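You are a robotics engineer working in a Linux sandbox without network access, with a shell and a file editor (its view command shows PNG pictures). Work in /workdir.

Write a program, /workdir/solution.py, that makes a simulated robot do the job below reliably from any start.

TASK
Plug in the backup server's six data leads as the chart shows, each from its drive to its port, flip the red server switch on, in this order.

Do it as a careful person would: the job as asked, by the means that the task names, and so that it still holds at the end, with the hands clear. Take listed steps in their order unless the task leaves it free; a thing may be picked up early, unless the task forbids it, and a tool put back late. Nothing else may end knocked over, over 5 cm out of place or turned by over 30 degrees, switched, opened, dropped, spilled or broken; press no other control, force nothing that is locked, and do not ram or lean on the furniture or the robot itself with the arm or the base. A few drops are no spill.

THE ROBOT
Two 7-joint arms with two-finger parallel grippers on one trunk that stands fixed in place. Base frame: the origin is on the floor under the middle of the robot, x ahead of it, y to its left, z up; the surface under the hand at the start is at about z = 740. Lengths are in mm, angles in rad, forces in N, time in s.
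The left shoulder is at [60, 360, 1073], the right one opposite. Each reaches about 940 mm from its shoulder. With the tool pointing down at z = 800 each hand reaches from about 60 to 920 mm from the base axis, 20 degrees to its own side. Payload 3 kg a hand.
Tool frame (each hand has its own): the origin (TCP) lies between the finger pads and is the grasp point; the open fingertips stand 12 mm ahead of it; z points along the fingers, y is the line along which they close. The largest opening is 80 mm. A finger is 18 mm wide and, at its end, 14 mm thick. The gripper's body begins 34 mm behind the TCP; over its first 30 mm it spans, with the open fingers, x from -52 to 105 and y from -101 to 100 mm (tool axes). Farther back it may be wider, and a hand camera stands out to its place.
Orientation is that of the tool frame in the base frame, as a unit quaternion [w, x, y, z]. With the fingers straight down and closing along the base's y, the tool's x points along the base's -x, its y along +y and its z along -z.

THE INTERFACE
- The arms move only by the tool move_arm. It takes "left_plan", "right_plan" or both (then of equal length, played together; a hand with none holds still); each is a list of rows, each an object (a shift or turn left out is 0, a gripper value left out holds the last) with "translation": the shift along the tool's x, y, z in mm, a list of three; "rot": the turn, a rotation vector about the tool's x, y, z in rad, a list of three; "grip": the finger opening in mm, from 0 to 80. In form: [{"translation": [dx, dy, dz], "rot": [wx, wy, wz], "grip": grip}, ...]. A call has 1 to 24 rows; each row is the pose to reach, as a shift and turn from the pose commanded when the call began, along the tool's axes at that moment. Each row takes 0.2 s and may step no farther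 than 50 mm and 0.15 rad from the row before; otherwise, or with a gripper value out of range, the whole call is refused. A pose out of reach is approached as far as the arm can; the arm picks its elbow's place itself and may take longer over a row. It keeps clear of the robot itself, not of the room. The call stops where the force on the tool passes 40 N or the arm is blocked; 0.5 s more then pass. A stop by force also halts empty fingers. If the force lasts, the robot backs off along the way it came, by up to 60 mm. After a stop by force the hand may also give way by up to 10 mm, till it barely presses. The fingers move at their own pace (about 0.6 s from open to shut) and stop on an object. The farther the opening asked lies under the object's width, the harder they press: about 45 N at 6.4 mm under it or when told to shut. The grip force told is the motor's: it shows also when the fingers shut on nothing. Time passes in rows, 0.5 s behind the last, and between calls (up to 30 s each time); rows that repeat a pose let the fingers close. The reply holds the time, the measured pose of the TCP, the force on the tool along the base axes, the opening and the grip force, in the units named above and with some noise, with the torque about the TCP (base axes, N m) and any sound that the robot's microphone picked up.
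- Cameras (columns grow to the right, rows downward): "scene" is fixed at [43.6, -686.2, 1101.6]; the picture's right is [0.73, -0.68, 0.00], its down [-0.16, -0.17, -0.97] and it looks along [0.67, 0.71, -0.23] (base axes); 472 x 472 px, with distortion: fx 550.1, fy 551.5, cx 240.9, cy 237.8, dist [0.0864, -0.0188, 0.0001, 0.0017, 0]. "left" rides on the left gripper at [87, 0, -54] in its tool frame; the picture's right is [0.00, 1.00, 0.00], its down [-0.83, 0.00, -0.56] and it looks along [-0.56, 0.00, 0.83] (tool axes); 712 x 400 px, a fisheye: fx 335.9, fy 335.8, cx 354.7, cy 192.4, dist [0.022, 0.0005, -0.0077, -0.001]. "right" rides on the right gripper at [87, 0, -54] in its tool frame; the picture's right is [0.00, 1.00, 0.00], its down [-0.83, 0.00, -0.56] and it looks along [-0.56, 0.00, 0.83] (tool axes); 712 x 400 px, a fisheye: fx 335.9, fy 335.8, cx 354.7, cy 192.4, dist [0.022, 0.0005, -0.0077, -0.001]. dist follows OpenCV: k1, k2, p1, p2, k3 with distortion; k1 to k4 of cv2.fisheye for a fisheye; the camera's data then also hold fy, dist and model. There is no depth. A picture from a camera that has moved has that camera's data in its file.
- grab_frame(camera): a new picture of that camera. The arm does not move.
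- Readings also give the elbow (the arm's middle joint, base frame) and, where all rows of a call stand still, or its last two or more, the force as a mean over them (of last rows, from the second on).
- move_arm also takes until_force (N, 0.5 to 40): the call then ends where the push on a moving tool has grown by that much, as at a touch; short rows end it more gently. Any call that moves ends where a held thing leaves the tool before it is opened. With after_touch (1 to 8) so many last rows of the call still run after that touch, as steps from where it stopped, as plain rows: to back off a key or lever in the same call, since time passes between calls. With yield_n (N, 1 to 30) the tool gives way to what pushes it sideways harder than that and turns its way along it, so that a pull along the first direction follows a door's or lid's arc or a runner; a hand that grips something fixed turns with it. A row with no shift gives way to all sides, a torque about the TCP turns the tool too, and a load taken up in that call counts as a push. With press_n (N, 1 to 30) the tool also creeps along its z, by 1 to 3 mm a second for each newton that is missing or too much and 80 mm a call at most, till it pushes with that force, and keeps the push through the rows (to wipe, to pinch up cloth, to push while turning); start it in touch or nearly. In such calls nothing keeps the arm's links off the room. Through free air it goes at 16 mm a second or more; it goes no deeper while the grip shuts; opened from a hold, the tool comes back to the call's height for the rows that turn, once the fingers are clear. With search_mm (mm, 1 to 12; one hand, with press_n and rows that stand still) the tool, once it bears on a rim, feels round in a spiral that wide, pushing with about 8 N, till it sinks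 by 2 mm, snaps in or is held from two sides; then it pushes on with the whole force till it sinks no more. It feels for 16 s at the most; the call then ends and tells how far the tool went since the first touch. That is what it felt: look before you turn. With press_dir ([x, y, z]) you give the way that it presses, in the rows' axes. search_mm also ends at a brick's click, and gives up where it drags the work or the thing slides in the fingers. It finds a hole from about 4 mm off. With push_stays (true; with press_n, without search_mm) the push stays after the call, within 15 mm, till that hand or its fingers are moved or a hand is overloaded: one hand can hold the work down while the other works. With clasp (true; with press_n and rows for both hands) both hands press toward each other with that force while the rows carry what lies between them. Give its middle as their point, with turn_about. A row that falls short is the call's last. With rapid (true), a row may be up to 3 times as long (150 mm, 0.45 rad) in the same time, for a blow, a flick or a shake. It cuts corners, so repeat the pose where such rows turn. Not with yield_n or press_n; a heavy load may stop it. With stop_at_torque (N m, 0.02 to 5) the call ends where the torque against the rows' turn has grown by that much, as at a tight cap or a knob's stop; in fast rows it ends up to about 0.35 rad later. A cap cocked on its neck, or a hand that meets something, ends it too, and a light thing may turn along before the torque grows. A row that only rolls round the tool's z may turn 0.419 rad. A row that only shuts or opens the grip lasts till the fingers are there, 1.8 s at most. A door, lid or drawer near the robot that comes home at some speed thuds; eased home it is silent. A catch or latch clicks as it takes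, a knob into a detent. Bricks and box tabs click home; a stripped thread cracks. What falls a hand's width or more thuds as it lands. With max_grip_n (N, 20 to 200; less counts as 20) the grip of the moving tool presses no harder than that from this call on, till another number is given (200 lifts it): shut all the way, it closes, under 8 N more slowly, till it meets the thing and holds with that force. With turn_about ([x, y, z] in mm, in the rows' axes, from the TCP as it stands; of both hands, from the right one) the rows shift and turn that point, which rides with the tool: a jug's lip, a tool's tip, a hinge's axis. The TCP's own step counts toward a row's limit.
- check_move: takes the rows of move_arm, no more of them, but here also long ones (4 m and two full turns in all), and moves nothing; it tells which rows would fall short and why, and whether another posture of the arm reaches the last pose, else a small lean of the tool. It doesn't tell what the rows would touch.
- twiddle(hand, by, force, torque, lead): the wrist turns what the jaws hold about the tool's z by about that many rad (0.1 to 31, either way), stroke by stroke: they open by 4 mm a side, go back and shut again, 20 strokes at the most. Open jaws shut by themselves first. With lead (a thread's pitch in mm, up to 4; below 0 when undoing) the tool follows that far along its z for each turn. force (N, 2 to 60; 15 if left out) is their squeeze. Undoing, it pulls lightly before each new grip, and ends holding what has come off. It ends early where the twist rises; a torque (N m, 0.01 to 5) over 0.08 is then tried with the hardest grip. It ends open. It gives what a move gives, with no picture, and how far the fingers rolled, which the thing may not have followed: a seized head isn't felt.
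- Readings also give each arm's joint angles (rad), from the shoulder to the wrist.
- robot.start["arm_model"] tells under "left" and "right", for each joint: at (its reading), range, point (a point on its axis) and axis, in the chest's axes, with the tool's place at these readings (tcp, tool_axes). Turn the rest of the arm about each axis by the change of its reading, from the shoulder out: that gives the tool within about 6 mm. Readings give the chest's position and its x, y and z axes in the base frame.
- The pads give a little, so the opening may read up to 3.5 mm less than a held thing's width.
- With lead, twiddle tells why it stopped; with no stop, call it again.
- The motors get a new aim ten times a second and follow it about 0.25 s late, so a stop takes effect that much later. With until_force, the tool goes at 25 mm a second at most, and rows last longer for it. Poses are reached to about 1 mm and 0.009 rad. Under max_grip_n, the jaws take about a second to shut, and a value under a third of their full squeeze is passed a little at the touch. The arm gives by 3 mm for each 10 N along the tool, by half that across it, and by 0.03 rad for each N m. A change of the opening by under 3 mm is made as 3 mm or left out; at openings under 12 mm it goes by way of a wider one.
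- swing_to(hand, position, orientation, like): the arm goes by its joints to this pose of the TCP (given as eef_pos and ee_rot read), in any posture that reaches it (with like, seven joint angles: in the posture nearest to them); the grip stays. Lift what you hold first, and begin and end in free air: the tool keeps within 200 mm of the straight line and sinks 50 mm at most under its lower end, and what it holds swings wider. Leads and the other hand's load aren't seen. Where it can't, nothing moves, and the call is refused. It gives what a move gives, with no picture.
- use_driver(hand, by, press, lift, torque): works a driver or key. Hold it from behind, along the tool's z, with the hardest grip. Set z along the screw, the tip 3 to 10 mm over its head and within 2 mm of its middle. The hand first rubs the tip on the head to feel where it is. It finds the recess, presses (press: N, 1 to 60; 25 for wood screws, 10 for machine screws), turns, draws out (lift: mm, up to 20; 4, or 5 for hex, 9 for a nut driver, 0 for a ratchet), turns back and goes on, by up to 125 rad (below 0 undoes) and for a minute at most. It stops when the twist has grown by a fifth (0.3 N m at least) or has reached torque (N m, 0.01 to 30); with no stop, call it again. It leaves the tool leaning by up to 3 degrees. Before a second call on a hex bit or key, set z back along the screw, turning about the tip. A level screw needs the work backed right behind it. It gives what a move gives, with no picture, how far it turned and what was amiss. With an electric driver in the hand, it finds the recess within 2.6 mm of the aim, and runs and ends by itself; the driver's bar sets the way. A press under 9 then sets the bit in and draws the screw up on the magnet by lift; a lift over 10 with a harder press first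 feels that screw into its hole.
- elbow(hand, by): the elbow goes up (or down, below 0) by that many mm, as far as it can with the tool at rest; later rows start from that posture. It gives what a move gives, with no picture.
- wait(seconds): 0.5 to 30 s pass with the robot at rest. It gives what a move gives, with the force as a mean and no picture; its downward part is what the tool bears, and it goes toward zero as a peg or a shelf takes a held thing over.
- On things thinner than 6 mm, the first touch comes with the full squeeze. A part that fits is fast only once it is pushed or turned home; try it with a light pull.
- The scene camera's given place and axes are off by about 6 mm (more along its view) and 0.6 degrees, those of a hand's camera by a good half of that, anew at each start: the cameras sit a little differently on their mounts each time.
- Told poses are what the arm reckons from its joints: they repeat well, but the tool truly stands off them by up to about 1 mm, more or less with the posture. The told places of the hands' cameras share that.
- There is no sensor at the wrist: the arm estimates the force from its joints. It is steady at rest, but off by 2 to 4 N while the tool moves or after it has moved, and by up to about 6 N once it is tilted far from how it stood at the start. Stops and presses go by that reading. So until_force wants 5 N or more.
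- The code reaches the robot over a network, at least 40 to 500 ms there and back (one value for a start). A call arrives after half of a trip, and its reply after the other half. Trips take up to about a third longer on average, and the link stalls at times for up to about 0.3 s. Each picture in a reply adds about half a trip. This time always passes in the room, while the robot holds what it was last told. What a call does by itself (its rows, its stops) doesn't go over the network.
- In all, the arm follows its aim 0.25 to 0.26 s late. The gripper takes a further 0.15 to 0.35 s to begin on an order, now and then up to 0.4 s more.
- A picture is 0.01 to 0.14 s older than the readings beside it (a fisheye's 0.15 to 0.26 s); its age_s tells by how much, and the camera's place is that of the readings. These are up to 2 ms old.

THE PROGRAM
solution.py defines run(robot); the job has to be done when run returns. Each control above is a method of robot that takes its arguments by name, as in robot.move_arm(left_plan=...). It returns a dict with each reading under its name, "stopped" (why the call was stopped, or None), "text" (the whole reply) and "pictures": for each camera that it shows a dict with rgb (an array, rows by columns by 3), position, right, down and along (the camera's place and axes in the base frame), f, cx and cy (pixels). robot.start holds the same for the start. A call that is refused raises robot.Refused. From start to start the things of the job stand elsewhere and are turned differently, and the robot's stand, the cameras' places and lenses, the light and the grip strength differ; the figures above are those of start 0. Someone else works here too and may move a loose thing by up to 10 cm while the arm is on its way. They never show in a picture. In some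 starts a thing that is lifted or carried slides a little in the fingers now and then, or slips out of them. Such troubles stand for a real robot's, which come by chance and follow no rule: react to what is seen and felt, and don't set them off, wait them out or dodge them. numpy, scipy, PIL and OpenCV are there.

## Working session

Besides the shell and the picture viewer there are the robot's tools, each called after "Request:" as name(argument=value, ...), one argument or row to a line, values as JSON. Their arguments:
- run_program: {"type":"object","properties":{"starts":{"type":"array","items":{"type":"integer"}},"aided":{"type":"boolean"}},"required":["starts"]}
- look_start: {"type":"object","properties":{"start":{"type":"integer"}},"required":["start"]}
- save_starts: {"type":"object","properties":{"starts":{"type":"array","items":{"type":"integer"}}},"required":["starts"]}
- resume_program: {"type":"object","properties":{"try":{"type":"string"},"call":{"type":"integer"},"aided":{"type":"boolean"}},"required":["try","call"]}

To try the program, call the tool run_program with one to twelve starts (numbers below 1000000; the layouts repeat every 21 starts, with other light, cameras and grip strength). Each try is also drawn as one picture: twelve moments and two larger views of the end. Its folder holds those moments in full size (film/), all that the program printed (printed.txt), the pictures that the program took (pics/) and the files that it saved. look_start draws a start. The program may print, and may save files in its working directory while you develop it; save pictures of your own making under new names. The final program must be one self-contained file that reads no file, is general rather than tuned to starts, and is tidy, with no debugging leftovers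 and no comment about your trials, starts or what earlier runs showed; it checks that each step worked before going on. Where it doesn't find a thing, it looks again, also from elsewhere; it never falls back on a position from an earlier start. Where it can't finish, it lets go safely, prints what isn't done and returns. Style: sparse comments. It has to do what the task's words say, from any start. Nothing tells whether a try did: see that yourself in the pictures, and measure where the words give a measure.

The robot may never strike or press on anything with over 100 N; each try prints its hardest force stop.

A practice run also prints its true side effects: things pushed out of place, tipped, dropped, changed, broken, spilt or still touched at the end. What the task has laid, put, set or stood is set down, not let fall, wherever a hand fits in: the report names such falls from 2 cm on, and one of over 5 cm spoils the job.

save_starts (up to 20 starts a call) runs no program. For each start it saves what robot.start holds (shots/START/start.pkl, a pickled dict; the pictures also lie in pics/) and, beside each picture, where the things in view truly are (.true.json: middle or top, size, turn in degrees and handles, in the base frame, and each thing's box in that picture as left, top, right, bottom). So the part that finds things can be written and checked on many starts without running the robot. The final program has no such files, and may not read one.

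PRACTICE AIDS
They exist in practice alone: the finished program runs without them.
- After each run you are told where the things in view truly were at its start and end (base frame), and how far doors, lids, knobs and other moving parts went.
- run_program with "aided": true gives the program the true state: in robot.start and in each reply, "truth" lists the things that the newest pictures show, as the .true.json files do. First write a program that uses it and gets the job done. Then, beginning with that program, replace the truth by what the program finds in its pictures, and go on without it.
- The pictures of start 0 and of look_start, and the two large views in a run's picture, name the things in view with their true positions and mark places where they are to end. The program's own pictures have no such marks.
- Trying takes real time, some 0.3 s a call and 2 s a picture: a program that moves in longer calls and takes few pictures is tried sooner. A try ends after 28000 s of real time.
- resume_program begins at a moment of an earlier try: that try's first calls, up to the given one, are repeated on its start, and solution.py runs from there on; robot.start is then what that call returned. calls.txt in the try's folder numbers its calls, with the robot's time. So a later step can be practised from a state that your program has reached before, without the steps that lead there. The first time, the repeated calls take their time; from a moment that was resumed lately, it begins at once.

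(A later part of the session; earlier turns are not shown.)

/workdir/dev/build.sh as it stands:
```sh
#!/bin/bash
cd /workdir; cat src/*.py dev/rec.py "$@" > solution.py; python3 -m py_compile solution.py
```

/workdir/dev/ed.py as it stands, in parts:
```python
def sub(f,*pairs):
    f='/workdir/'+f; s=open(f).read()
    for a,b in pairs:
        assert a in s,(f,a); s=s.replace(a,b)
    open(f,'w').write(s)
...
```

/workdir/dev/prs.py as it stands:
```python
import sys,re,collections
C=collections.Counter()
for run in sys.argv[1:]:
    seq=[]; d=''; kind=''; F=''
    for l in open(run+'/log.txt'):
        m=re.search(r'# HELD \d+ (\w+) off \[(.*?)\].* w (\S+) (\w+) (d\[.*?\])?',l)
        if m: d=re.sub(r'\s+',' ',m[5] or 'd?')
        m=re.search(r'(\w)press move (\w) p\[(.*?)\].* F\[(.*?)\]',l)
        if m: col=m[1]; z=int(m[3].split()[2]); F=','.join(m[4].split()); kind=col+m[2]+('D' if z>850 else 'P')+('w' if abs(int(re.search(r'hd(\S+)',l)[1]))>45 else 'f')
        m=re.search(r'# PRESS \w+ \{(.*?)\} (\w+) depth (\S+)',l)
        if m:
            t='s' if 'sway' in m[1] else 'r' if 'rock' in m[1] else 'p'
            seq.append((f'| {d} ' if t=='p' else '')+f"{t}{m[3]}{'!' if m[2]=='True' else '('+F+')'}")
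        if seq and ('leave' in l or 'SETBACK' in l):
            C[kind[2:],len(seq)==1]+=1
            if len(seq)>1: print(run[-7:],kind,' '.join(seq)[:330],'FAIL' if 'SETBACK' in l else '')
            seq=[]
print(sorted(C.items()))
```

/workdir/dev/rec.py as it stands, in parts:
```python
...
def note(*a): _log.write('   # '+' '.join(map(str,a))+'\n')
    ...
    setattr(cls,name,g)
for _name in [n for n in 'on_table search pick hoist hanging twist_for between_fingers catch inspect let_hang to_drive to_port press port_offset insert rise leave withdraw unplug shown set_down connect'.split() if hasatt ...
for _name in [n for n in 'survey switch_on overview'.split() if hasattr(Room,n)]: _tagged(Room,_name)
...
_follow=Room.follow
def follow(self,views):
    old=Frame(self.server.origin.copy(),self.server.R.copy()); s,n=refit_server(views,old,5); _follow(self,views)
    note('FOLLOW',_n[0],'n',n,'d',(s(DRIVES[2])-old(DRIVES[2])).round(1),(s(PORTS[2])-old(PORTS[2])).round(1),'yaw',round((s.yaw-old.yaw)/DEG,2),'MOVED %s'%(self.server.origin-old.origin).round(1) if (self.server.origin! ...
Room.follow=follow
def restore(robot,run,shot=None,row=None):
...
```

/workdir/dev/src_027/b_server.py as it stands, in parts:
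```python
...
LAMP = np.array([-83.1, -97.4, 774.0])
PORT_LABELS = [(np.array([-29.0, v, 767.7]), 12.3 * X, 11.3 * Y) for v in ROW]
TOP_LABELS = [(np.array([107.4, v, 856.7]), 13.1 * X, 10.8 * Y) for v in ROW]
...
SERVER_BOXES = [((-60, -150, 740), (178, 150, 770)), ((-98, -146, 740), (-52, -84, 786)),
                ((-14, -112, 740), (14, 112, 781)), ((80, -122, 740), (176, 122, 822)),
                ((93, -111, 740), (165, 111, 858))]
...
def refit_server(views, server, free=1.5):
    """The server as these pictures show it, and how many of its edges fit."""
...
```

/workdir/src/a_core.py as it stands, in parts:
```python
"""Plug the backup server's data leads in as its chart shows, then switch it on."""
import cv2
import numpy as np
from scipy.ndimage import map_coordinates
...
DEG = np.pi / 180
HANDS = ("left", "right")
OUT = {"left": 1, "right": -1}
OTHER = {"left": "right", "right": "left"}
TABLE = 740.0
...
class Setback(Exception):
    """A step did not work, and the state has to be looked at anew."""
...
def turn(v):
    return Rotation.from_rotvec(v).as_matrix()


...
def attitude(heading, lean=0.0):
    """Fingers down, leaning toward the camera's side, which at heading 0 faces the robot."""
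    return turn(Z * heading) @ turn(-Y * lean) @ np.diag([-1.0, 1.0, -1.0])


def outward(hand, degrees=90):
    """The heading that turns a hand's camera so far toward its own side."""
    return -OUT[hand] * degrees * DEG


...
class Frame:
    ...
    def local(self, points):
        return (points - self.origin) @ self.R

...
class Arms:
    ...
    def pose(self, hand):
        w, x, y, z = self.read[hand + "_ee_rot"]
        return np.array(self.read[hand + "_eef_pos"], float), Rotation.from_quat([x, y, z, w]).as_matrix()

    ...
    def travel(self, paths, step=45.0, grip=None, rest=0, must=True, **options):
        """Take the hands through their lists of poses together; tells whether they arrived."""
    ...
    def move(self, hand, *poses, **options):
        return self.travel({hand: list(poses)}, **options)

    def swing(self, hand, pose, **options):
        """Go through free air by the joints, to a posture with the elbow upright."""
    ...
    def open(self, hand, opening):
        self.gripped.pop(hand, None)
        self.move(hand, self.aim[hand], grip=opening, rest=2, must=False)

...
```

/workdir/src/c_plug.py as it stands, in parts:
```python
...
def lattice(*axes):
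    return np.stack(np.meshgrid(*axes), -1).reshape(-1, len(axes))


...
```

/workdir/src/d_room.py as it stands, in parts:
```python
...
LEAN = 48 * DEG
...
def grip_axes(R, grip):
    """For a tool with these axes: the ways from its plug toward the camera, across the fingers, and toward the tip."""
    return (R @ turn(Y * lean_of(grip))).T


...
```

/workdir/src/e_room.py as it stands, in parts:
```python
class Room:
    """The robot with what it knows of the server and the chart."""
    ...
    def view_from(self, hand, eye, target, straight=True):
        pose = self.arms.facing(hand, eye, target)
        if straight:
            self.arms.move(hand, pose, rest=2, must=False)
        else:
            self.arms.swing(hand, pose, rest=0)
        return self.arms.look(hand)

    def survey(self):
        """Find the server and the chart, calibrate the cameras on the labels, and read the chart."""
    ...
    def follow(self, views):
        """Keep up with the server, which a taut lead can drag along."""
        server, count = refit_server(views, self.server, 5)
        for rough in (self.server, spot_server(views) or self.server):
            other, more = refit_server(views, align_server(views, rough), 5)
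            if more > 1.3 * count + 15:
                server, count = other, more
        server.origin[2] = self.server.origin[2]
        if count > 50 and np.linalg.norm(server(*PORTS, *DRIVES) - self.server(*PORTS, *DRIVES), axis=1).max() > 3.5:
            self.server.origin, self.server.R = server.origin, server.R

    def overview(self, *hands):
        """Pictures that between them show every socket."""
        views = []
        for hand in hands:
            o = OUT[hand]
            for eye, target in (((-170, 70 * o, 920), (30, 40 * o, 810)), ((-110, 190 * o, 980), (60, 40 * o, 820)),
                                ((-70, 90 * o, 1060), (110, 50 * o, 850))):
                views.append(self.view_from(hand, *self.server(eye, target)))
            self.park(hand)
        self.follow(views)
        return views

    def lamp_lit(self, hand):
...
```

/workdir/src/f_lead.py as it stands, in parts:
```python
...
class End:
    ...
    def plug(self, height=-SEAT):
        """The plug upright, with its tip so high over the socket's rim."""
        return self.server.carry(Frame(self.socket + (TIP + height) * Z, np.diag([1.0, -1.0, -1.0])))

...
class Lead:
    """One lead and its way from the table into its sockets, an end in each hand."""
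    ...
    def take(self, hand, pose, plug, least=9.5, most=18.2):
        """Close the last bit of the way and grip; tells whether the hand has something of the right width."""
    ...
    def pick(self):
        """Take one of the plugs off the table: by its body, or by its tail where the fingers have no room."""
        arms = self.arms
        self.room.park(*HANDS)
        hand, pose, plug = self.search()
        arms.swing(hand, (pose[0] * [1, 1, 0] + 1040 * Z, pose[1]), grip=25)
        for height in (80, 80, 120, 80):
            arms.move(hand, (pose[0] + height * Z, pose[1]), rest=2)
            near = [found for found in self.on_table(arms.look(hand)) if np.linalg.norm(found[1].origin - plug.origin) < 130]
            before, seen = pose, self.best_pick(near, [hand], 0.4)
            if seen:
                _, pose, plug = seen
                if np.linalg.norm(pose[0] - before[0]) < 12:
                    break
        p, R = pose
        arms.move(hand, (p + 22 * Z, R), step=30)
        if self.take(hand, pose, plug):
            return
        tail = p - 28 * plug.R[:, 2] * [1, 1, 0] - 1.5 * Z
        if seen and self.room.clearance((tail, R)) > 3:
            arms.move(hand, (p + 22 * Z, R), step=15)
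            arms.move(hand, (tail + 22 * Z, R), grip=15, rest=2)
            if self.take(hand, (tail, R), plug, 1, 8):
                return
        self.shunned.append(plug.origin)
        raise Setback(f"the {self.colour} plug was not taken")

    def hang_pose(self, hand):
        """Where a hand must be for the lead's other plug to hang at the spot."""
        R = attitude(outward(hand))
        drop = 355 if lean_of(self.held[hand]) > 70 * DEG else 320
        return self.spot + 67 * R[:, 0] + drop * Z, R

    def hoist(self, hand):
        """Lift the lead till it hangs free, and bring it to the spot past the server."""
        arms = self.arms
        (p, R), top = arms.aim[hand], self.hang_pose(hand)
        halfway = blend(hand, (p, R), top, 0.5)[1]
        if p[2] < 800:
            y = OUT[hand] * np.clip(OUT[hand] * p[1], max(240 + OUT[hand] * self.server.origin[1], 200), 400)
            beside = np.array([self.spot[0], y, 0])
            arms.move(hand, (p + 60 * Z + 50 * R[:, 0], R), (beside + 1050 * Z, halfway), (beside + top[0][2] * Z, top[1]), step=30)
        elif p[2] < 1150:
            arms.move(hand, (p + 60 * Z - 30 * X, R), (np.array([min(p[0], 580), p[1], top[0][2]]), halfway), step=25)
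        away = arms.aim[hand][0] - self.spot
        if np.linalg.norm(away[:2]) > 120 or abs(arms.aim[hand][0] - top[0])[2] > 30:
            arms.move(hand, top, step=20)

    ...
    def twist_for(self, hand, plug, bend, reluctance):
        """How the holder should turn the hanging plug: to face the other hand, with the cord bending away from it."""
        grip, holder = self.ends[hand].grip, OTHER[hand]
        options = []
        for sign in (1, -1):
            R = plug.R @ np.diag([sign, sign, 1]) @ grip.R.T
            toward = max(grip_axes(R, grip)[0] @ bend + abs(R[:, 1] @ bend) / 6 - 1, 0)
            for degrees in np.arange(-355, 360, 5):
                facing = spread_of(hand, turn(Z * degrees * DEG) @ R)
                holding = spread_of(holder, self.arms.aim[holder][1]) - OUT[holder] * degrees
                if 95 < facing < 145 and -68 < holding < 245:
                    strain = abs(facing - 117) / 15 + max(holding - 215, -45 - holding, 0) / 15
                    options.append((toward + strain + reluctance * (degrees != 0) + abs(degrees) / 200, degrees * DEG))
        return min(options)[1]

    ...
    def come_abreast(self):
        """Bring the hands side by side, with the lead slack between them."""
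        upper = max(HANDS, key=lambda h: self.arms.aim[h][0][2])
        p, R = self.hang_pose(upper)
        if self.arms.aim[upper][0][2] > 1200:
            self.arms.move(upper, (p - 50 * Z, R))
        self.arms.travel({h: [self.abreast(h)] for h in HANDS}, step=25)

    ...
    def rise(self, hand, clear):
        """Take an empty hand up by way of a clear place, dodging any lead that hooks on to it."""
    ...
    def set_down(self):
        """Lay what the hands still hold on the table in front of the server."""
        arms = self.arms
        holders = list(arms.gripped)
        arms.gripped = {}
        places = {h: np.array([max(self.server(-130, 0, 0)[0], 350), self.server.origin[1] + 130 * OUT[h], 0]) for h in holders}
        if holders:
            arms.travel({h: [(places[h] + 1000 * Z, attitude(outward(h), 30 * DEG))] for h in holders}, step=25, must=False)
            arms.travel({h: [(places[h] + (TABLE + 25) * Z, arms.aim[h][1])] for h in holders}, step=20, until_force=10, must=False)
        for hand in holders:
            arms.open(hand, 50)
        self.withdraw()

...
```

View /workdir/v/a.png

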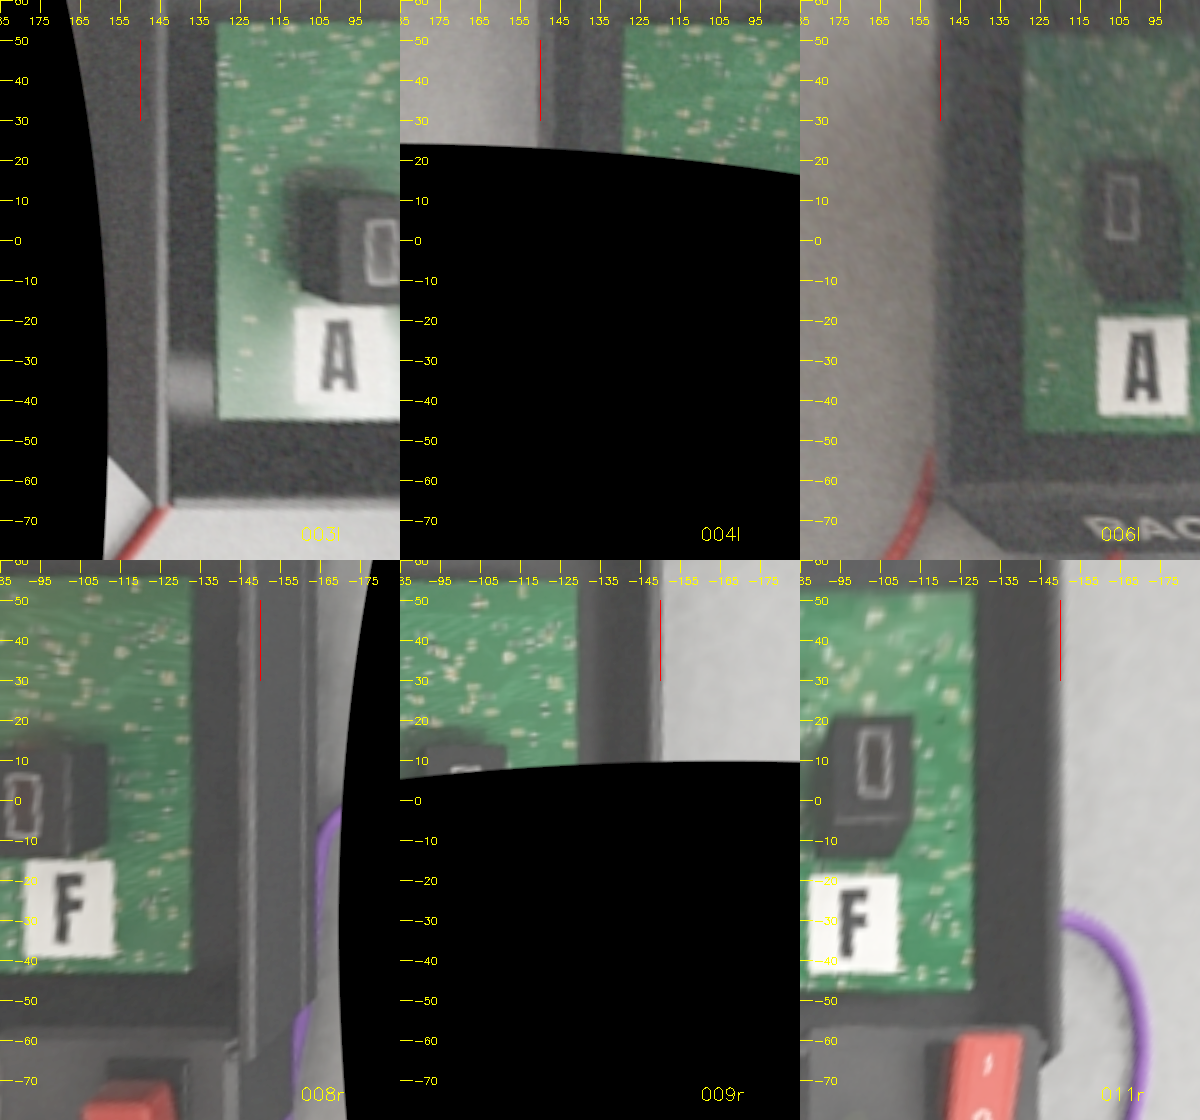

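```bash
cd /workdir; sed -n '440,456p;487,499p' runs/028_start9/log.txt | cut -c1-420; echo; sed -n '843,851p' runs/028_start9/log.txt | cut -c1-420; echo; sed -n '331,341p' runs/028_start12/log.txt | cut -c1-420
```

```text
   # HANG 112 [ 8. -5.  4.] d[-0.6  3.2 -0.4] yaw2 tilt14/13 bend [17.  2.  4.]
   # TWIST 150
 664.9 rcatch move r p[ 466    1 1256] hd-170 ln0 w11.2 F[-2  0  0] el[ 107 -309 1392] q[ 0.2 -0.1  0.5  1.6  0.   1.5 -2.6] 
 668.7 rcatch move r p[ 438   50 1246] hd-120 ln0 w11.2 F[-1  0 -1] el[ 115 -300 1389] q[ 0.3 -0.   0.6  1.6  0.   1.5 -3.4] 
 668.7 rhanging swin l p[ 416   93 1004] hd-100 ln43 w50.1 F[ 2 -2  1] el[  65  366 1399] q[ 0.5 -0.2 -0.1  2.6  1.   0.8 -2. ] 
 672.3 rhanging move l p[ 479   53 1005] hd-146 ln43 w50.1 F[1 0 3] el[ 268  445 1310] q[ 2.4 -0.7 -1.8  2.   0.1  1.2 -2. ] 
 673.3 rhanging elbo l p[ 478   54 1005] hd-146 ln43 w50.1 F[1 0 3] el[ 261  436 1319] q[ 2.4 -0.6 -1.8  2.   0.1  1.2 -2. ] left hand out of reach, approached as far as the arm can: row 1
 673.3 rhanging swin l p[ 478   54 1005] hd-146 ln43 w50.1 F[1 0 3] el[ 261  436 1319] q[ 2.4 -0.6 -1.8  2.   0.1  1.2 -2. ] left hand out of reach, approached as far as the arm can: row 1
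 675.1 rhanging move l p[ 452   81 1004] hd-123 ln43 w50.1 F[ 1 -1  0] el[ 184  454 1360] q[ 1.9 -0.5 -1.5  2.4  0.4  0.9 -1.9] 
 676.3 rhanging elbo l p[ 452   80 1005] hd-123 ln43 w50.1 F[0 0 2] el[ 149  370 1387] q[ 1.9 -0.1 -1.5  2.3  0.7  1.1 -2.1] left hand out of reach, approached as far as the arm can: row 1
 679.5 rhanging swin l p[ 416   94 1005] hd-100 ln43 w50.1 F[ 1 -2  1] el[  66  366 1399] q[ 0.6 -0.2 -0.1  2.6  1.   0.8 -2. ] 
 680.4 rhanging move l p[ 416   94 1005] hd-100 ln43 w50.1 F[ 1 -2  1] el[  66  366 1399] q[ 0.6 -0.2 -0.1  2.6  1.   0.8 -2. ] 
   # shares [0.88, 0.91, 0.92] d[-1.2  1.4 -0.6] yaw1 tilt12/12
   # HANG 115 [ 6.  4. -1.] d[-1.2  1.4 -0.6] yaw1 tilt12/12 bend [-15.   7.   3.]
   # TWIST 0
 682.7 rcatch swin l p[438  53 975] hd-121 ln44 w50.1 F[1 0 2] el[ 151  314 1383] q[ 0.6  0.1 -0.1  2.3  0.9  1.1 -2.2] the left forearm leant on something, up to 20 N | stops so far: 1 | stopped (left hand): the arm was blocked; the commanded pose is now the measured one
   # SETBACK catch a swing ended early: stopped (left hand): the arm was blocked; the commanded pose is now the measured one
   # HANG 121 [ 6.  4. -1.] d[-1.2  0.8 -0.7] yaw1 tilt12/12 bend [-13.   7.   3.]
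   # TWIST 0
 746.2 rcatch swin l p[445  34 934] hd-141 ln50 w50.1 F[1 1 2] el[ 229  282 1341] q[ 0.4  0.4  0.   2.   0.7  1.4 -2.3] the left forearm leant on something, up to 9 N | stops so far: 2
 747.0 rcatch move l p[445  34 934] hd-141 ln50 w50.1 F[1 1 2] el[ 228  282 1342] q[ 0.4  0.3  0.   2.   0.7  1.4 -2.3] stops so far: 2
 750.3 rcatch move l p[413   8 936] hd-141 ln50 w50.1 F[1 1 2] el[ 245  335 1341] q[-0.2  0.4  0.7  2.1  0.5  1.2 -2.1] the left forearm leant on something, up to 19 N | stops so far: 2
   # AROUND 123 moved [-2.4 -0.2 -3.3] d[-1.6 -0.5 -0.9] yaw1 tilt13/13
 752.3 rcatch move l p[410   6 938] hd-142 ln50 w50.1 F[1 1 2] el[ 256  348 1334] q[-0.3  0.4  0.9  2.1  0.4  1.2 -2. ] the left forearm leant on something, up to 14 N | stops so far: 2
   # AROUND 124 moved [-0.1 -0.1 -0. ] d[-1.7 -0.4 -0.8] yaw1 tilt13/13
 754.5 rcatch move l p[410   6 938] hd-142 ln50 w12.0 F[1 1 2] el[ 256  348 1334] q[-0.3  0.5  0.9  2.1  0.4  1.2 -2. ] the left forearm leant on something, up to 11 N | stops so far: 2
   # HELD 125 left off [-1.9 -0.5 -1.4] lean 47 w 12.0 True d[-1.6  0.5 -0.1] yaw1 tilt13/13
 756.4 rto_drive move r p[ 433   16 1235] hd-156 ln1 w11.2 F[-1 -1 -1] el[  86 -311 1395] q[ 0.2 -0.1  0.5  1.8  0.   1.5 -2.8] right hand out of reach, approached as far as the arm can: row 5 (row 5: the arm would meet the other arm; short by 3.0 mm and 0.07 rad) | the left forearm leant on something, up to 14 N | stops so far: 2
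   # SETBACK to_drive a move ended early: out of reach
 757.2 rto_drive move r p[ 433   16 1235] hd-156 ln1 w11.2 F[-1 -1 -1] el[  86 -311 1395] q[ 0.2 -0.1  0.5  1.8  0.   1.5 -2.8] right hand out of reach, approached as far as the arm can: row 1 (row 1: the arm would meet the other arm; short by 6.0 mm and 0.14 rad) | stops so far: 2

   # TWIST 0
1304.5 rcatch swin l p[440  32 931] hd-145 ln55 w50.1 F[1 1 4] el[ 224  289 1347] q[ 0.4  0.3  0.1  2.1  0.8  1.3 -2.6] stops so far: 4, the hardest at 49 N
1305.3 rcatch move l p[440  32 931] hd-144 ln55 w50.1 F[1 1 4] el[ 223  290 1347] q[ 0.4  0.3  0.1  2.1  0.8  1.3 -2.6] stops so far: 4, the hardest at 49 N
1307.9 rcatch move l p[403   7 937] hd-143 ln54 w50.1 F[0 0 2] el[ 204  296 1359] q[ 0.3  0.3  0.2  2.2  0.9  1.3 -2.6] stops so far: 4, the hardest at 49 N
   # AROUND 209 moved [-1.  -0.1  0.1] d[-2.1 -0.  -0.6] yaw0 tilt9/10
1310.1 rcatch move l p[403   7 937] hd-143 ln54 w12.0 F[0 0 2] el[ 204  296 1359] q[ 0.3  0.3  0.2  2.2  0.9  1.3 -2.6] stops so far: 4, the hardest at 49 N
   # HELD 210 left off [-1.4 -0.2  0.4] lean 47 w 12.0 True d[-2.1 -0.4 -0.6] yaw-0 tilt9/10
1311.2 rto_drive move r p[ 431   45 1246] hd-122 ln0 w12.0 F[-1  0  0] el[ 104 -300 1391] q[ 0.  -0.   0.8  1.7  0.   1.5 -3.3] right hand out of reach, approached as far as the arm can: row 1 (row 1: the arm would meet the other arm; short by 5.0 mm and 0.087 rad) | stops so far: 4, the hardest at 49 N
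   # SETBACK to_drive a move ended early: out of reach

   # shares [0.93, 0.91, 0.98] d[ 1.  -0.6  0.1] yaw1 tilt19/19
   # HANG 91 [ 3. -5. -0.] d[ 1.  -0.6  0.1] yaw1 tilt19/19 bend [-25.   4.   8.]
   # TWIST 0
 577.0 ycatch swin r p[441 -36 924] hd141 ln63 w49.9 F[ 1  0 -3] el[ 255 -283 1323] q[ 0.4  0.4  0.   2.   0.8  1.5 -2.3] 
 578.0 ycatch move r p[441 -36 925] hd141 ln63 w49.9 F[ 1  0 -3] el[ 255 -283 1323] q[ 0.4  0.4  0.   2.   0.8  1.5 -2.3] 
 580.7 ycatch move r p[409  -8 935] hd142 ln63 w49.9 F[ 2  1 -3] el[ 236 -279 1336] q[ 0.4  0.4  0.1  2.1  0.9  1.5 -2.3] 
   # AROUND 93 moved [1.3 0.2 0. ] d[ 1.7 -1.6 -0.3] yaw2 tilt19/19
 583.7 ycatch move r p[409  -8 935] hd142 ln63 w11.2 F[ 2  0 -3] el[ 237 -279 1335] q[ 0.4  0.4  0.1  2.1  0.8  1.5 -2.3] 
   # HELD 94 right off [ 1.1  0.1 -0. ] lean 47 w 11.2 True d[ 3.  -2.2 -0.8] yaw1 tilt18/19
 585.5 yto_drive move l p[ 432  -31 1241] hd144 ln0 w12.0 F[0 1 0] el[  94  305 1393] q[ 0.1 -0.1  0.7  1.7  0.1  1.5 -3. ] left hand out of reach, approached as far as the arm can: row 3 (row 3: the arm would meet the other arm; short by 9.0 mm and 0.175 rad)
   # SETBACK to_drive a move ended early: out of reach
```

```bash
cd /workdir; grep -cE "leant" runs/02[6-8]*/log.txt; grep -cE "would meet" runs/02[6-8]*/log.txt | grep -v ":0"; cat > dev/t20.py <<'E'
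import re,glob
rows=[]
for f in sorted(glob.glob('runs/02[78]*/log.txt')):
    last={}; L=open(f).read().split('\n')
    for i,l in enumerate(L):
        m=re.match(r'\s*([\d.]+) (\w+) (\w+) (\w) p\[([^\]]*)\] hd(-?\d+) ln(\d+)',l)
        if m:
            h=m[4]; o=1 if h=='l' else -1; sp=(-o*int(m[6])-80+180)%360-180+80
            last[h]=(sp,[int(x) for x in m[5].split()],int(m[7]))
        if '# HELD' in l and 'catch' in L[i-1]:
            h=l.split()[3][0]; o='r' if h=='l' else 'l'
            bad=any(('leant' in x or 'would meet' in x) for x in L[i-16:i+4])
            rows.append((last[o][0],last[h][0],last[h][2],last[o][1],bad,f[5:16]))
for r in sorted(rows):
    if r[0]<15 or r[0]>175 or r[4]: print(r)
import numpy as np
print(len(rows),np.histogram([r[0] for r in rows],np.arange(-90,271,30)))
E
python3 dev/t20.py
```

```text
runs/026_start1/log.txt:0
runs/026_start10/log.txt:6
runs/026_start12/log.txt:0
runs/026_start2/log.txt:2
runs/026_start6/log.txt:0
runs/026_start9/log.txt:2
runs/027_start1/log.txt:0
runs/027_start10/log.txt:0
runs/027_start12/log.txt:0
runs/027_start2/log.txt:0
runs/027_start5/log.txt:0
runs/027_start9/log.txt:0
runs/028_start12/log.txt:0
runs/028_start13/log.txt:0
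runs/028_start14/log.txt:0
runs/028_start15/log.txt:0
runs/028_start5/log.txt:0
runs/028_start9/log.txt:7
runs/026_start6/log.txt:3
runs/027_start1/log.txt:1
runs/028_start12/log.txt:8
runs/028_start9/log.txt:12
(-63, 99, 76, [376, -63, 1254], False, '028_start12')
(-45, 106, 64, [352, 38, 1248], False, '027_start1/')
(-45, 113, 64, [345, 39, 1248], False, '028_start14')
(-45, 114, 82, [352, -47, 1281], False, '028_start9/')
(-45, 116, 63, [348, -43, 1249], False, '027_start10')
(-45, 116, 64, [346, -43, 1248], False, '028_start13')
(-45, 117, 65, [349, -42, 1248], False, '027_start2/')
(-45, 118, 64, [345, -43, 1251], False, '027_start9/')
(-45, 118, 64, [347, -38, 1251], False, '028_start9/')
(-45, 120, 57, [354, -34, 1248], False, '028_start5/')
(-45, 120, 64, [346, -40, 1247], False, '027_start1/')
(-40, 108, 63, [343, 35, 1247], False, '028_start5/')
(-40, 118, 45, [343, 39, 1285], False, '028_start15')
(-40, 119, 47, [341, 43, 1285], False, '028_start5/')
(-35, 115, 43, [341, -34, 1287], False, '028_start15')
(-35, 116, 46, [339, 35, 1283], False, '028_start12')
(-35, 116, 46, [340, 34, 1285], False, '028_start12')
(-35, 117, 45, [338, -36, 1284], False, '028_start14')
(-35, 118, 44, [337, -35, 1288], False, '028_start9/')
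(-30, 112, 42, [342, -30, 1287], False, '028_start5/')
(-30, 113, 45, [335, -33, 1284], False, '028_start13')
(-30, 113, 45, [339, -29, 1284], False, '028_start15')
(-30, 113, 47, [338, 27, 1284], False, '028_start14')
(-30, 117, 45, [341, -33, 1282], False, '028_start5/')
(-25, 115, 65, [338, -26, 1251], False, '027_start9/')
(-25, 121, 63, [345, -33, 1243], False, '028_start15')
(-15, 116, 69, [344, 17, 1242], False, '027_start10')
(-10, 110, 51, [338, -20, 1284], False, '027_start2/')
(-10, 118, 50, [344, 15, 1251], False, '028_start15')
(-10, 122, 49, [345, 15, 1251], False, '028_start5/')
(-5, 113, 63, [340, 16, 1248], False, '027_start2/')
(-5, 114, 61, [338, 15, 1246], False, '027_start5/')
(-5, 116, 49, [331, -14, 1252], False, '028_start14')
(-5, 117, 49, [337, -12, 1253], False, '028_start13')
(-5, 118, 63, [340, 13, 1244], False, '027_start10')
(-5, 119, 50, [346, 11, 1253], False, '028_start12')
(-5, 120, 61, [339, -16, 1249], False, '027_start12')
(-5, 120, 61, [340, -16, 1249], False, '027_start5/')
(-5, 122, 62, [340, -16, 1247], False, '027_start2/')
(0, 111, 62, [336, 10, 1246], False, '027_start1/')
(0, 112, 60, [342, -11, 1249], False, '027_start10')
(0, 112, 63, [338, -8, 1245], False, '028_start9/')
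(0, 115, 62, [341, -9, 1246], False, '027_start12')
(0, 116, 49, [346, -6, 1251], False, '027_start1/')
(0, 116, 62, [338, -10, 1246], False, '028_start14')
(0, 118, 63, [341, -10, 1246], False, '027_start5/')
(0, 120, 61, [347, -12, 1254], False, '027_start5/')
(5, 115, 62, [341, -3, 1230], False, '027_start5/')
(5, 116, 85, [357, 2, 1238], False, '027_start10')
(180, 112, 48, [466, 6, 1253], False, '027_start1/')
(180, 114, 64, [467, -10, 1247], False, '028_start15')
(180, 117, 65, [466, 12, 1248], False, '028_start15')
(195, 105, 60, [461, -10, 1281], False, '027_start1/')
(195, 117, 72, [455, 35, 1250], False, '027_start12')
(210, 129, 83, [463, -2, 1262], False, '027_start9/')
(210, 132, 61, [455, 8, 1274], False, '027_start12')
(215, 127, 83, [464, 3, 1259], False, '028_start9/')
(215, 133, 84, [430, 16, 1271], False, '028_start5/')
(215, 136, 64, [443, -37, 1245], False, '027_start1/')
(215, 138, 76, [444, -33, 1246], False, '027_start9/')
(215, 143, 78, [446, -29, 1245], False, '028_start9/')
(230, 142, 63, [436, -42, 1245], True, '028_start12')
(235, 139, 78, [431, -44, 1238], False, '028_start5/')
(240, 142, 50, [438, 50, 1246], True, '028_start9/')
(240, 143, 54, [432, 47, 1247], True, '028_start9/')
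(240, 143, 72, [398, 62, 1270], False, '028_start12')
153 (array([ 1, 18, 20, 10, 12,  6, 11, 16, 42,  5,  9,  3]), array([-90, -60, -30,   0,  30,  60,  90, 120, 150, 180, 210, 240, 270]))
```

```bash
cd /workdir; for s in 5 9 12 14 15; do echo == $s; grep -E "FOLLOW" runs/028_start$s/log.txt | awk '{$1="";$2="";print}' | cut -c1-100 | grep -E "MOVED|[ \[-][3-9]\.[0-9]* "; grep -E "rise.*stopped|SETBACK" runs/028_start$s/log.txt | cut -c1-110 | uniq -f3| head -8; done; python3 dev/prs.py runs/028_*
```

```text
== 5
   # SETBACK let_hang the plug slipped out of the right hand
== 9
   # SETBACK catch a swing ended early: stopped (left hand): the arm was blocked; the commanded pose is now th
   # SETBACK to_drive a move ended early: out of reach
== 12
   # SETBACK to_drive a move ended early: out of reach
== 14
== 15
start12 brDw | d[ 0.9 -1.5 -0.6] p0.9(-7,-3,24) s9.2! 
start12 blPf | d[ 2. -0.3 -0. ] p0.5(-2,6,25) s0.6(-2,6,25) | d[ 2.3 -0.3 -0.7] p0.9(-2,4,26) s1.0(-2,5,25) | d[ 2.6 -0.6 0.2] p9.2! 
start12 wrDw | d[ 0.2 -2.2 -1. ] p0.9(-6,-2,26) s9.1! 
start12 prDw | d? p0.9(-6,-1,26) s9.2! 
start12 ylDf | d[ 0.6 0.1 -0.3] p0.7(-3,1,24) s0.7(-5,3,25) | d[-0.1 -0.4 -0.5] p0.6(-2,4,24) s0.6(-3,3,24) | d[ 0.4 -0.6 0.2] p0.7(-4,3,24) s0.7(-4,4,24) | d[ 0.4 -0.3 -0.7] p0.9(-4,2,25) s0.9(-2,4,25) | d[ 0.1 -0.1 0. ] p1.0(-3,3,24) s1.0(-3,4,24) | d[ 0.2 -0.3 -0.4] p0.6(-5,2,25) s0.6(-4,1,22) | d[ 0.1 -0.3 -0.4] p9.3! 
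start13 ylDw | d[-0.7 -1.5 -0.3] p0.7(-12,4,25) s0.8(-7,2,25) | d[-0.4 -1.1 -0.9] p9.9! 
start13 yrPf | d[-3. 0.4 -1.4] p0.5(-5,-3,23) s0.6(-5,-4,25) | d[-3. -0. -1.5] p9.8! 
start14 glDw | d[-1.7 -1. -1. ] p1.7(-11,7,25) s10.3! 
start14 grPf | d[-1. -0.4 -0.9] p4.2(-5,-3,24) s4.3(-5,-2,24) r7.8! 
start14 ylDw | d[-0.9 -1. -0.1] p1.8(-8,6,24) s5.6(-11,9,26) r9.6! 
start14 yrPf | d[-1.8 -0.9 -2. ] p0.2(-2,-3,24) s0.2(-3,-3,25) | d[-1.8 -1.1 -0.3] p8.8! 
start14 rlDw | d[-1.4 -1.3 -1.2] p1.7(-7,3,24) s10.3! 
start14 prDw | d? p5.1(-8,-2,24) s9.3! 
start14 plPf | d? p0.6(-8,9,25) s0.6(-6,9,25) | d? p1.1(-6,7,24) s1.1(-4,7,24) | d? p8.2! 
start15 glDw | d[-0.3 -1.4 -1.2] p7.3(-6,4,20) s9.5! 
start15 brDw | d[ 0.3 -1.7 -1.9] p1.5(-8,0,26) s9.6! 
start15 blPf | d[ 2.8 -1.2 -0.9] p0.7(-3,11,25) s0.8(-2,9,24) | d[ 2.9 -1.1 -1.2] p0.4(-4,12,25) s0.4(-4,12,24) | d[ 1.3 -0.5 -1.7] p9.9! 
start15 wrDw | d[-0. -2. -1.9] p1.5(-6,0,25) s9.7! 
_start5 glDw | d[ 0.2 -3.7 -0.3] p0.0(-7,2,24) s0.1(-4,0,24) | d[-0.2 -3.9 0.2] p-0.2(-6,2,25) s-0.2(-5,3,28) | d[-0.2 -4. -0.3] p8.9! 
_start5 blPf | d[ 4.5 -1.3 -0.9] p0.5(-5,6,26) s0.6(-4,7,26) | d[ 3.8 -1.5 -1. ] p0.6(-6,9,26) s0.8(-4,8,25) | d[ 3.8 -1.4 -0.8] p0.4(-5,8,24) s0.6(-5,9,26) | d[ 3. -0.7 -1.1] p0.1(-6,9,27) s0.2(-4,7,25) | d[ 3.2 -1.2 -0.5] p10.5! 
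_start5 yrPf | d[-2.2 -1. -1. ] p0.6(-3,1,25) s0.6(-3,0,25) | d[-1.5 -0.9 -1. ] p8.9! 
_start5 rlDf | d[ 3. -1.4 -0.5] p0.2(-6,6,26) s0.5(-8,4,25) | d[ 2.9 -1.4 -0.5] p0.3(-3,5,26) s0.6(-4,5,24) | d[ 2.9 -0.8 -0.4] p0.6(0,3,24) s0.7(-1,4,24) | d[ 3. -1.3 -1.9] p0.7(-5,4,25) s0.7(-5,3,25) | d[ 3. -0.8 -0.2] p9.0! 
_start5 wlPf | d[ 0.7 -1. -1.2] p0.8(-3,6,26) s0.8(-2,5,24) | d[ 1.2 -1. -6.8] p15.2! 
_start5 prDw | d? p1.3(-6,1,26) s5.4(-9,0,23) r9.5! 
_start5 plPf | d? p0.7(-5,8,24) s1.1(-4,5,24) | d? p0.5(-5,7,26) s0.8(-2,5,23) | d? p12.0! 
_start9 glDf | d[ 2.8 -1.1 -1. ] p0.5(-3,3,24) s0.6(-3,3,24) | d[ 2.6 -1.2 -1.5] p0.5(-5,4,24) s0.5(-2,3,24) | d[ 3.2 -0.3 -0.6] p0.3(-4,3,24) s9.7! 
_start9 grPf | d[ 1.8 -0.9 -0.8] p0.8(-4,-4,26) s0.8(-4,-4,26) | d[ 0.8 -1.5 -1.3] p0.5(-5,-5,26) s0.5(-3,-3,25) | d[ 0.7 -1.1 -1.5] p9.3! 
_start9 blPf | d[ 2.8 0. -1.7] p0.9(-1,4,26) s0.9(0,4,24) | d[ 2.3 -0.2 -1.2] p0.7(-4,2,24) s0.7(-4,2,24) | d[ 2.2 -0.5 -1.2] p9.4! 
_start9 wrDw | d[-1. -1.4 -0.7] p5.7(-5,0,24) s5.8(-6,-1,24) r7.7(-7,-1,28) r9.5! 
[(('Df', False), 3), (('Df', True), 4), (('Dw', False), 14), (('Dw', True), 11), (('Pf', False), 12), (('Pf', True), 20)]
```

```bash
cd /workdir; cp -r src dev/src_028; grep -h "FOLLOW" runs/028_start{5,9,12,14,15}/log.txt | awk '{print $5}' | sort -n | tr '\n' ' '; cat dev/ed.py; python3 - <<'E'
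exec(open('dev/ed.py').read())
sub('src/a_core.py',('"""\nimport cv2','"""\nfrom contextlib import contextmanager\n\nimport cv2'))
sub('src/b_server.py',('PORT_LABELS = [','WALL = np.array([-32.0, 147.5, 769.0])\nPORT_LABELS = ['))
sub('src/e_room.py',
('.max() > 3.5:\n            self.server.origin, self.server.R = server.origin, server.R\n','.max() > 5:\n            self.server.origin, self.server.R = server.origin, server.R\n        return count > 50\n'),
('        self.follow(views)\n        return views\n','''        if not self.follow(views):
            raise Setback("the server is no longer seen")
        return views

    @contextmanager
    def tilted(self, hand, side):
        """Hold one side of the server a little off the table, pinched by the wall of its case."""
        arms, R = self.arms, attitude(self.server.yaw)
        p = self.server(WALL * [1, side, 1]) + 12 * Z
        arms.swing(hand, (p + 240 * Z, R), grip=12)
        arms.move(hand, (p + 20 * Z, R), step=35, rest=1)
        arms.move(hand, (p, R), step=3, until_force=8, must=False)
        arms.move(hand, arms.aim[hand], grip=0, rest=2)
        try:
            arms.move(hand, (p + [0, -2 * side, 18], turn(self.server.R[:, 0] * side * 3 * DEG) @ R), step=3, rest=2)
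            yield
        finally:
            arms.move(hand, (p, R), step=2, rest=2, must=False)
            arms.open(hand, 12)
'''))
sub('src/f_lead.py',
('arms.swing(hand, (pose[0] * [1, 1, 0] + 1040 * Z, pose[1]), grip=25)','arms.swing(hand, (np.array([pose[0][0], np.clip(pose[0][1], -440, 440), 1040]), pose[1]), grip=25)'),
('        if self.take(hand, pose, plug):\n            return\n','        if self.take(hand, pose, plug):\n            return self.draw_out(hand, plug)\n'),
('            if self.take(hand, (tail, R), plug, 1, 8):\n                return\n','            if self.take(hand, (tail, R), plug, 1, 8):\n                return self.draw_out(hand, plug)\n'),
('    def hang_pose(self, hand):','''    def draw_out(self, hand, plug):
        """Draw a loop that lies under the server out along the table, if need be from under a raised foot."""
        arms, helper, (p, R) = self.arms, OTHER[hand], self.arms.aim[hand]
        loop = self.server.local(plug(lattice([-50, 0, 50], [0], [-140, -180])))[:, :2]
        if not ((loop > SERVER_BOXES[0][0][:2]) & (loop < SERVER_BOXES[0][1][:2])).all(1).any():
            return
        side, way = np.sign(loop[:, 1].mean()), 230 * R[:, 0] * [1, 1, 0]
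        way += max(300 - (p + way)[0], 0) * np.array([1, 1.5 * side, 0])
        arms.move(hand, (p + 15 * Z, R), (p + 15 * Z + way, R), step=10, until_force=7, must=False)
        if not arms.read["stopped"]:
            return
        with self.room.tilted(helper, side):
            arms.move(hand, (p + 10 * Z + 1.25 * way, R), step=10, until_force=9, must=False)
            stuck = arms.read["stopped"]
        self.rise(helper, arms.aim[helper][0] + 20 * Z)
        if stuck:
            arms.open(hand, 26)
            raise Setback(f"the {self.colour} lead is stuck under the server")

    def hang_pose(self, hand):'''),
('arms.move(hand, (p + 60 * Z + 50 * R[:, 0], R), (beside + 1050 * Z, halfway), (beside + top[0][2] * Z, top[1]), step=30)',
 'off = p + 60 * Z + 50 * R[:, 0] * (p[0] > 350)\n            arms.move(hand, (off, R), (beside + 1050 * Z, halfway), (beside + top[0][2] * Z, top[1]), step=30)'),
('if 95 < facing < 145 and -68 < holding < 245:','if 62 < facing < 140 and -63 < holding < 218:'),
('max(holding - 215, -45 - holding, 0) / 15','max(holding - 195, -45 - holding, 0) / 15'),
('''        upper = max(HANDS, key=lambda h: self.arms.aim[h][0][2])
        p, R = self.hang_pose(upper)
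        if self.arms.aim[upper][0][2] > 1200:
            self.arms.move(upper, (p - 50 * Z, R))
''','''        lower, upper = sorted(HANDS, key=lambda h: self.arms.aim[h][0][2])
        p, R = self.hang_pose(upper)
        if self.arms.aim[upper][0][2] > 1200:
            out = self.spot + [0, 50 * OUT[lower], 30], attitude(outward(lower, 100), LEAN)
            self.arms.travel({upper: [(p - 50 * Z, R)], lower: [out]})
'''),
('''        places = {h: np.array([max(self.server(-130, 0, 0)[0], 350), self.server.origin[1] + 130 * OUT[h], 0]) for h in holders}
        if holders:
            arms.travel({h: [(places[h] + 1000 * Z, attitude(outward(h), 30 * DEG))] for h in holders}, step=25, must=False)
            arms.travel({h: [(places[h] + (TABLE + 25) * Z, arms.aim[h][1])] for h in holders}, step=20, until_force=10, must=False)
''','''        for height, options in ((1000, {}), (TABLE + 28, {"until_force": 8})) if holders else ():
            poses = {h: [(self.server(-150, 125 * OUT[h], height), attitude(self.server.yaw))] for h in holders}
            arms.travel(poses, step=20, must=False, **options)
'''))
sub('dev/rec.py',('search pick hoist','search pick draw_out hoist'),('s,n=refit_server(views,old,5); _follow(self,views)','s,n=refit_server(views,old,5); r=_follow(self,views)'),("else '')\nRoom.follow","else ''); return r\nRoom.follow"))
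E
cat > dev/x1.py <<'E'
def run(robot):
    room=Room(robot); rows=room.survey(); arms=room.arms
    lead=Lead(room,*[r for r in rows if r[0]=='red'][0]); LAST[0]=lead; COL[0]='red'
    lead.pick(); hand=list(arms.gripped)[0]
    lead.hoist(hand)
    room.follow([room.view_from(OTHER[hand],*room.server((-170,-70,920),(30,-40,810)))])
    TAG[0]='reach'
    for h in (OTHER[hand],):
      for x in (365,400):
        lead.spot[0]=x
        for sp in (62,75):
            for ln in (45,65,85):
                arms.swing(h,(lead.spot+[30,200*OUT[h],80],attitude(outward(h,100),43*DEG)))
                R=attitude(outward(h,sp),ln*DEG); p=lead.spot+7*Z
                note(x,sp,ln)
                arms.swing(h,(p+45*grip_axes(R,lead.port.grip)[0],R),rest=0); arms.move(h,(p,R),must=False)
    lead.set_down()
E
dev/build.sh dev/x1.py
```

```text
186 224 227 231 238 239 243 246 248 256 274 280 281 281 284 291 295 300 307 310 311 312 313 315 318 322 328 331 335 339 343 343 343 344 344 345 351 353 357 359 361 361 365 373 380 385 386 389 392 394 394 395 397 426 431 439 440 457 1241 1390 1392 1402 1406 1452 1534 def sub(f,*pairs):
    f='/workdir/'+f; s=open(f).read()
    for a,b in pairs:
        assert a in s,(f,a); s=s.replace(a,b)
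    open(f,'w').write(s)
def between(f,a,b,new):
    f='/workdir/'+f; s=open(f).read(); i=s.index(a); j=s.index(b,i+1) if b else len(s)
    open(f,'w').write(s[:i]+new+s[j:])
```

Request:
run_program(
  starts=[13,10],
  aided=false,
)

```text
start 13: the program crashed; ended at 90 s after 52 calls; force stops 0; side effects: none; picture: runs/030_start13/film.png
truly, at the start (base frame, mm): red data lead middle [602.0, 91.0, 743.0]; red plug middle [519.0, 163.0, 746.0], turned -119.0 degrees; red plug middle [496.0, 121.0, 746.0], turned -119.0 degrees; yellow data lead middle [623.0, -396.0, 743.0]; yellow plug middle [518.0, -366.0, 746.0], turned -93.0 degrees; yellow plug middle [515.0, -414.0, 746.0], turned -93.0 degrees; green data lead middle [537.0, 353.0, 743.0]; green plug middle [433.0, 321.0, 746.0], turned -60.0 degrees; green plug middle [456.0, 279.0, 746.0], turned -60.0 degrees; blue data lead middle [739.0, -629.0, 743.0]; blue plug middle [670.0, -543.0, 746.0], turned -128.0 degrees; blue plug middle [640.0, -581.0, 746.0], turned -128.0 degrees; white data lead middle [718.0, 298.0, 743.0]; white plug middle [609.0, 287.0, 746.0], turned -72.0 degrees; white plug middle [624.0, 242.0, 746.0], turned -72.0 degrees; purple data lead middle [578.0, -228.0, 743.0]
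truly, at the end (base frame, mm): red data lead middle [570.0, 90.0, 743.0]; red plug middle [544.0, 171.0, 746.0], turned -124.0 degrees; red plug middle [448.0, 152.0, 746.0], turned -124.0 degrees; yellow data lead middle [623.0, -396.0, 743.0]; yellow plug middle [518.0, -366.0, 746.0], turned -93.0 degrees; yellow plug middle [515.0, -414.0, 746.0], turned -93.0 degrees; green data lead middle [537.0, 353.0, 743.0]; green plug middle [433.0, 321.0, 746.0], turned -60.0 degrees; green plug middle [456.0, 279.0, 746.0], turned -60.0 degrees; blue data lead middle [739.0, -629.0, 743.0]; blue plug middle [670.0, -543.0, 746.0], turned -128.0 degrees; blue plug middle [640.0, -581.0, 746.0], turned -128.0 degrees; white data lead middle [718.0, 298.0, 743.0]; white plug middle [609.0, 287.0, 746.0], turned -72.0 degrees; white plug middle [624.0, 242.0, 746.0], turned -72.0 degrees; purple data lead middle [578.0, -230.0, 743.0]
Traceback (most recent call last):
  File "solution.py", line 1542, in run
    lead.pick(); hand=list(arms.gripped)[0]
    ~~~~~~~~~^^
  File "solution.py", line 1492, in g
    r=f(self,*a,**k)
  File "solution.py", line 1041, in pick
    return self.draw_out(hand, plug)
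           ~~~~~~~~~~~~~^^^^^^^^^^^^
  File "solution.py", line 1492, in g
    r=f(self,*a,**k)
  File "solution.py", line 1068, in draw_out
    raise Setback(f"the {self.colour} lead is stuck under the server")
<run_path>.Setback: the red lead is stuck under the server

start 10: the program crashed; ended at 74 s after 49 calls; force stops 0; side effects: nas red lead a is still touched; picture: runs/030_start10/film.png
truly, at the start (base frame, mm): red data lead middle [553.0, 37.0, 743.0]; red plug middle [463.0, 99.0, 746.0], turned -110.0 degrees; red plug middle [445.0, 55.0, 746.0], turned -113.0 degrees; yellow data lead middle [542.0, -405.0, 743.0]; yellow plug middle [433.0, -392.0, 746.0], turned -84.0 degrees; yellow plug middle [438.0, -440.0, 746.0], turned -84.0 degrees; green data lead middle [558.0, 262.0, 743.0]; green plug middle [469.0, 326.0, 746.0], turned -113.0 degrees; green plug middle [450.0, 281.0, 746.0], turned -113.0 degrees; blue data lead middle [591.0, -560.0, 743.0]; blue plug middle [490.0, -518.0, 746.0], turned -100.0 degrees; blue plug middle [482.0, -565.0, 746.0], turned -100.0 degrees; white data lead middle [563.0, 152.0, 743.0]; white plug middle [478.0, 220.0, 746.0], turned -116.0 degrees; white plug middle [457.0, 177.0, 746.0], turned -116.0 degrees; purple data lead middle [556.0, -328.0, 743.0]
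truly, at the end (base frame, mm): red data lead middle [496.0, 103.0, 748.0]; red plug middle [347.0, 212.0, 762.0], turned -110.0 degrees; red plug middle [504.0, -30.0, 747.0], turned -57.0 degrees; yellow data lead middle [542.0, -405.0, 743.0]; yellow plug middle [433.0, -392.0, 746.0], turned -84.0 degrees; yellow plug middle [438.0, -440.0, 746.0], turned -84.0 degrees; green data lead middle [558.0, 262.0, 743.0]; green plug middle [469.0, 326.0, 746.0], turned -113.0 degrees; green plug middle [450.0, 281.0, 746.0], turned -113.0 degrees; blue data lead middle [591.0, -560.0, 743.0]; blue plug middle [490.0, -518.0, 746.0], turned -100.0 degrees; blue plug middle [482.0, -565.0, 746.0], turned -100.0 degrees; white data lead middle [563.0, 152.0, 743.0]; white plug middle [478.0, 220.0, 746.0], turned -116.0 degrees; white plug middle [457.0, 177.0, 746.0], turned -116.0 degrees; purple data lead middle [556.0, -328.0, 743.0]
Traceback (most recent call last):
  File "solution.py", line 1542, in run
    lead.pick(); hand=list(arms.gripped)[0]
    ~~~~~~~~~^^
  File "solution.py", line 1492, in g
    r=f(self,*a,**k)
  File "solution.py", line 1041, in pick
    return self.draw_out(hand, plug)
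           ~~~~~~~~~~~~~^^^^^^^^^^^^
  File "solution.py", line 1492, in g
    r=f(self,*a,**k)
  File "solution.py", line 1062, in draw_out
    with self.room.tilted(helper, side):
         ~~~~~~~~~~~~~~~~^^^^^^^^^^^^^^
  File "solution.py", line 879, in tilted
    arms.move(hand, (p + [0, -2 * side, 18], turn(self.server.R[:, 0] * side * 3 * DEG) @ R), step=3, rest=2)
    ~~~~~~~~~^^^^^^^^^^^^^^^^^^^^^^^^^^^^^^^^^^^^^^^^^^^^^^^^^^^^^^^^^^^^^^^^^^^^^^^^^^^^^^^^^^^^^^^^^^^^^^^^
  File "solution.py", line 266, in move
    return self.travel({hand: list(poses)}, **options)
           ~~~~~~~~~~~^^^^^^^^^^^^^^^^^^^^^^^^^^^^^^^^
  File "solution.py", line 258, in travel
    raise Setback(f"a move ended early: {self.read['stopped'] or 'out of reach'}")
<run_path>.Setback: a move ended early: stopped in row 9 (right hand): the held thing left the tool; the commanded pose is now the measured one
```

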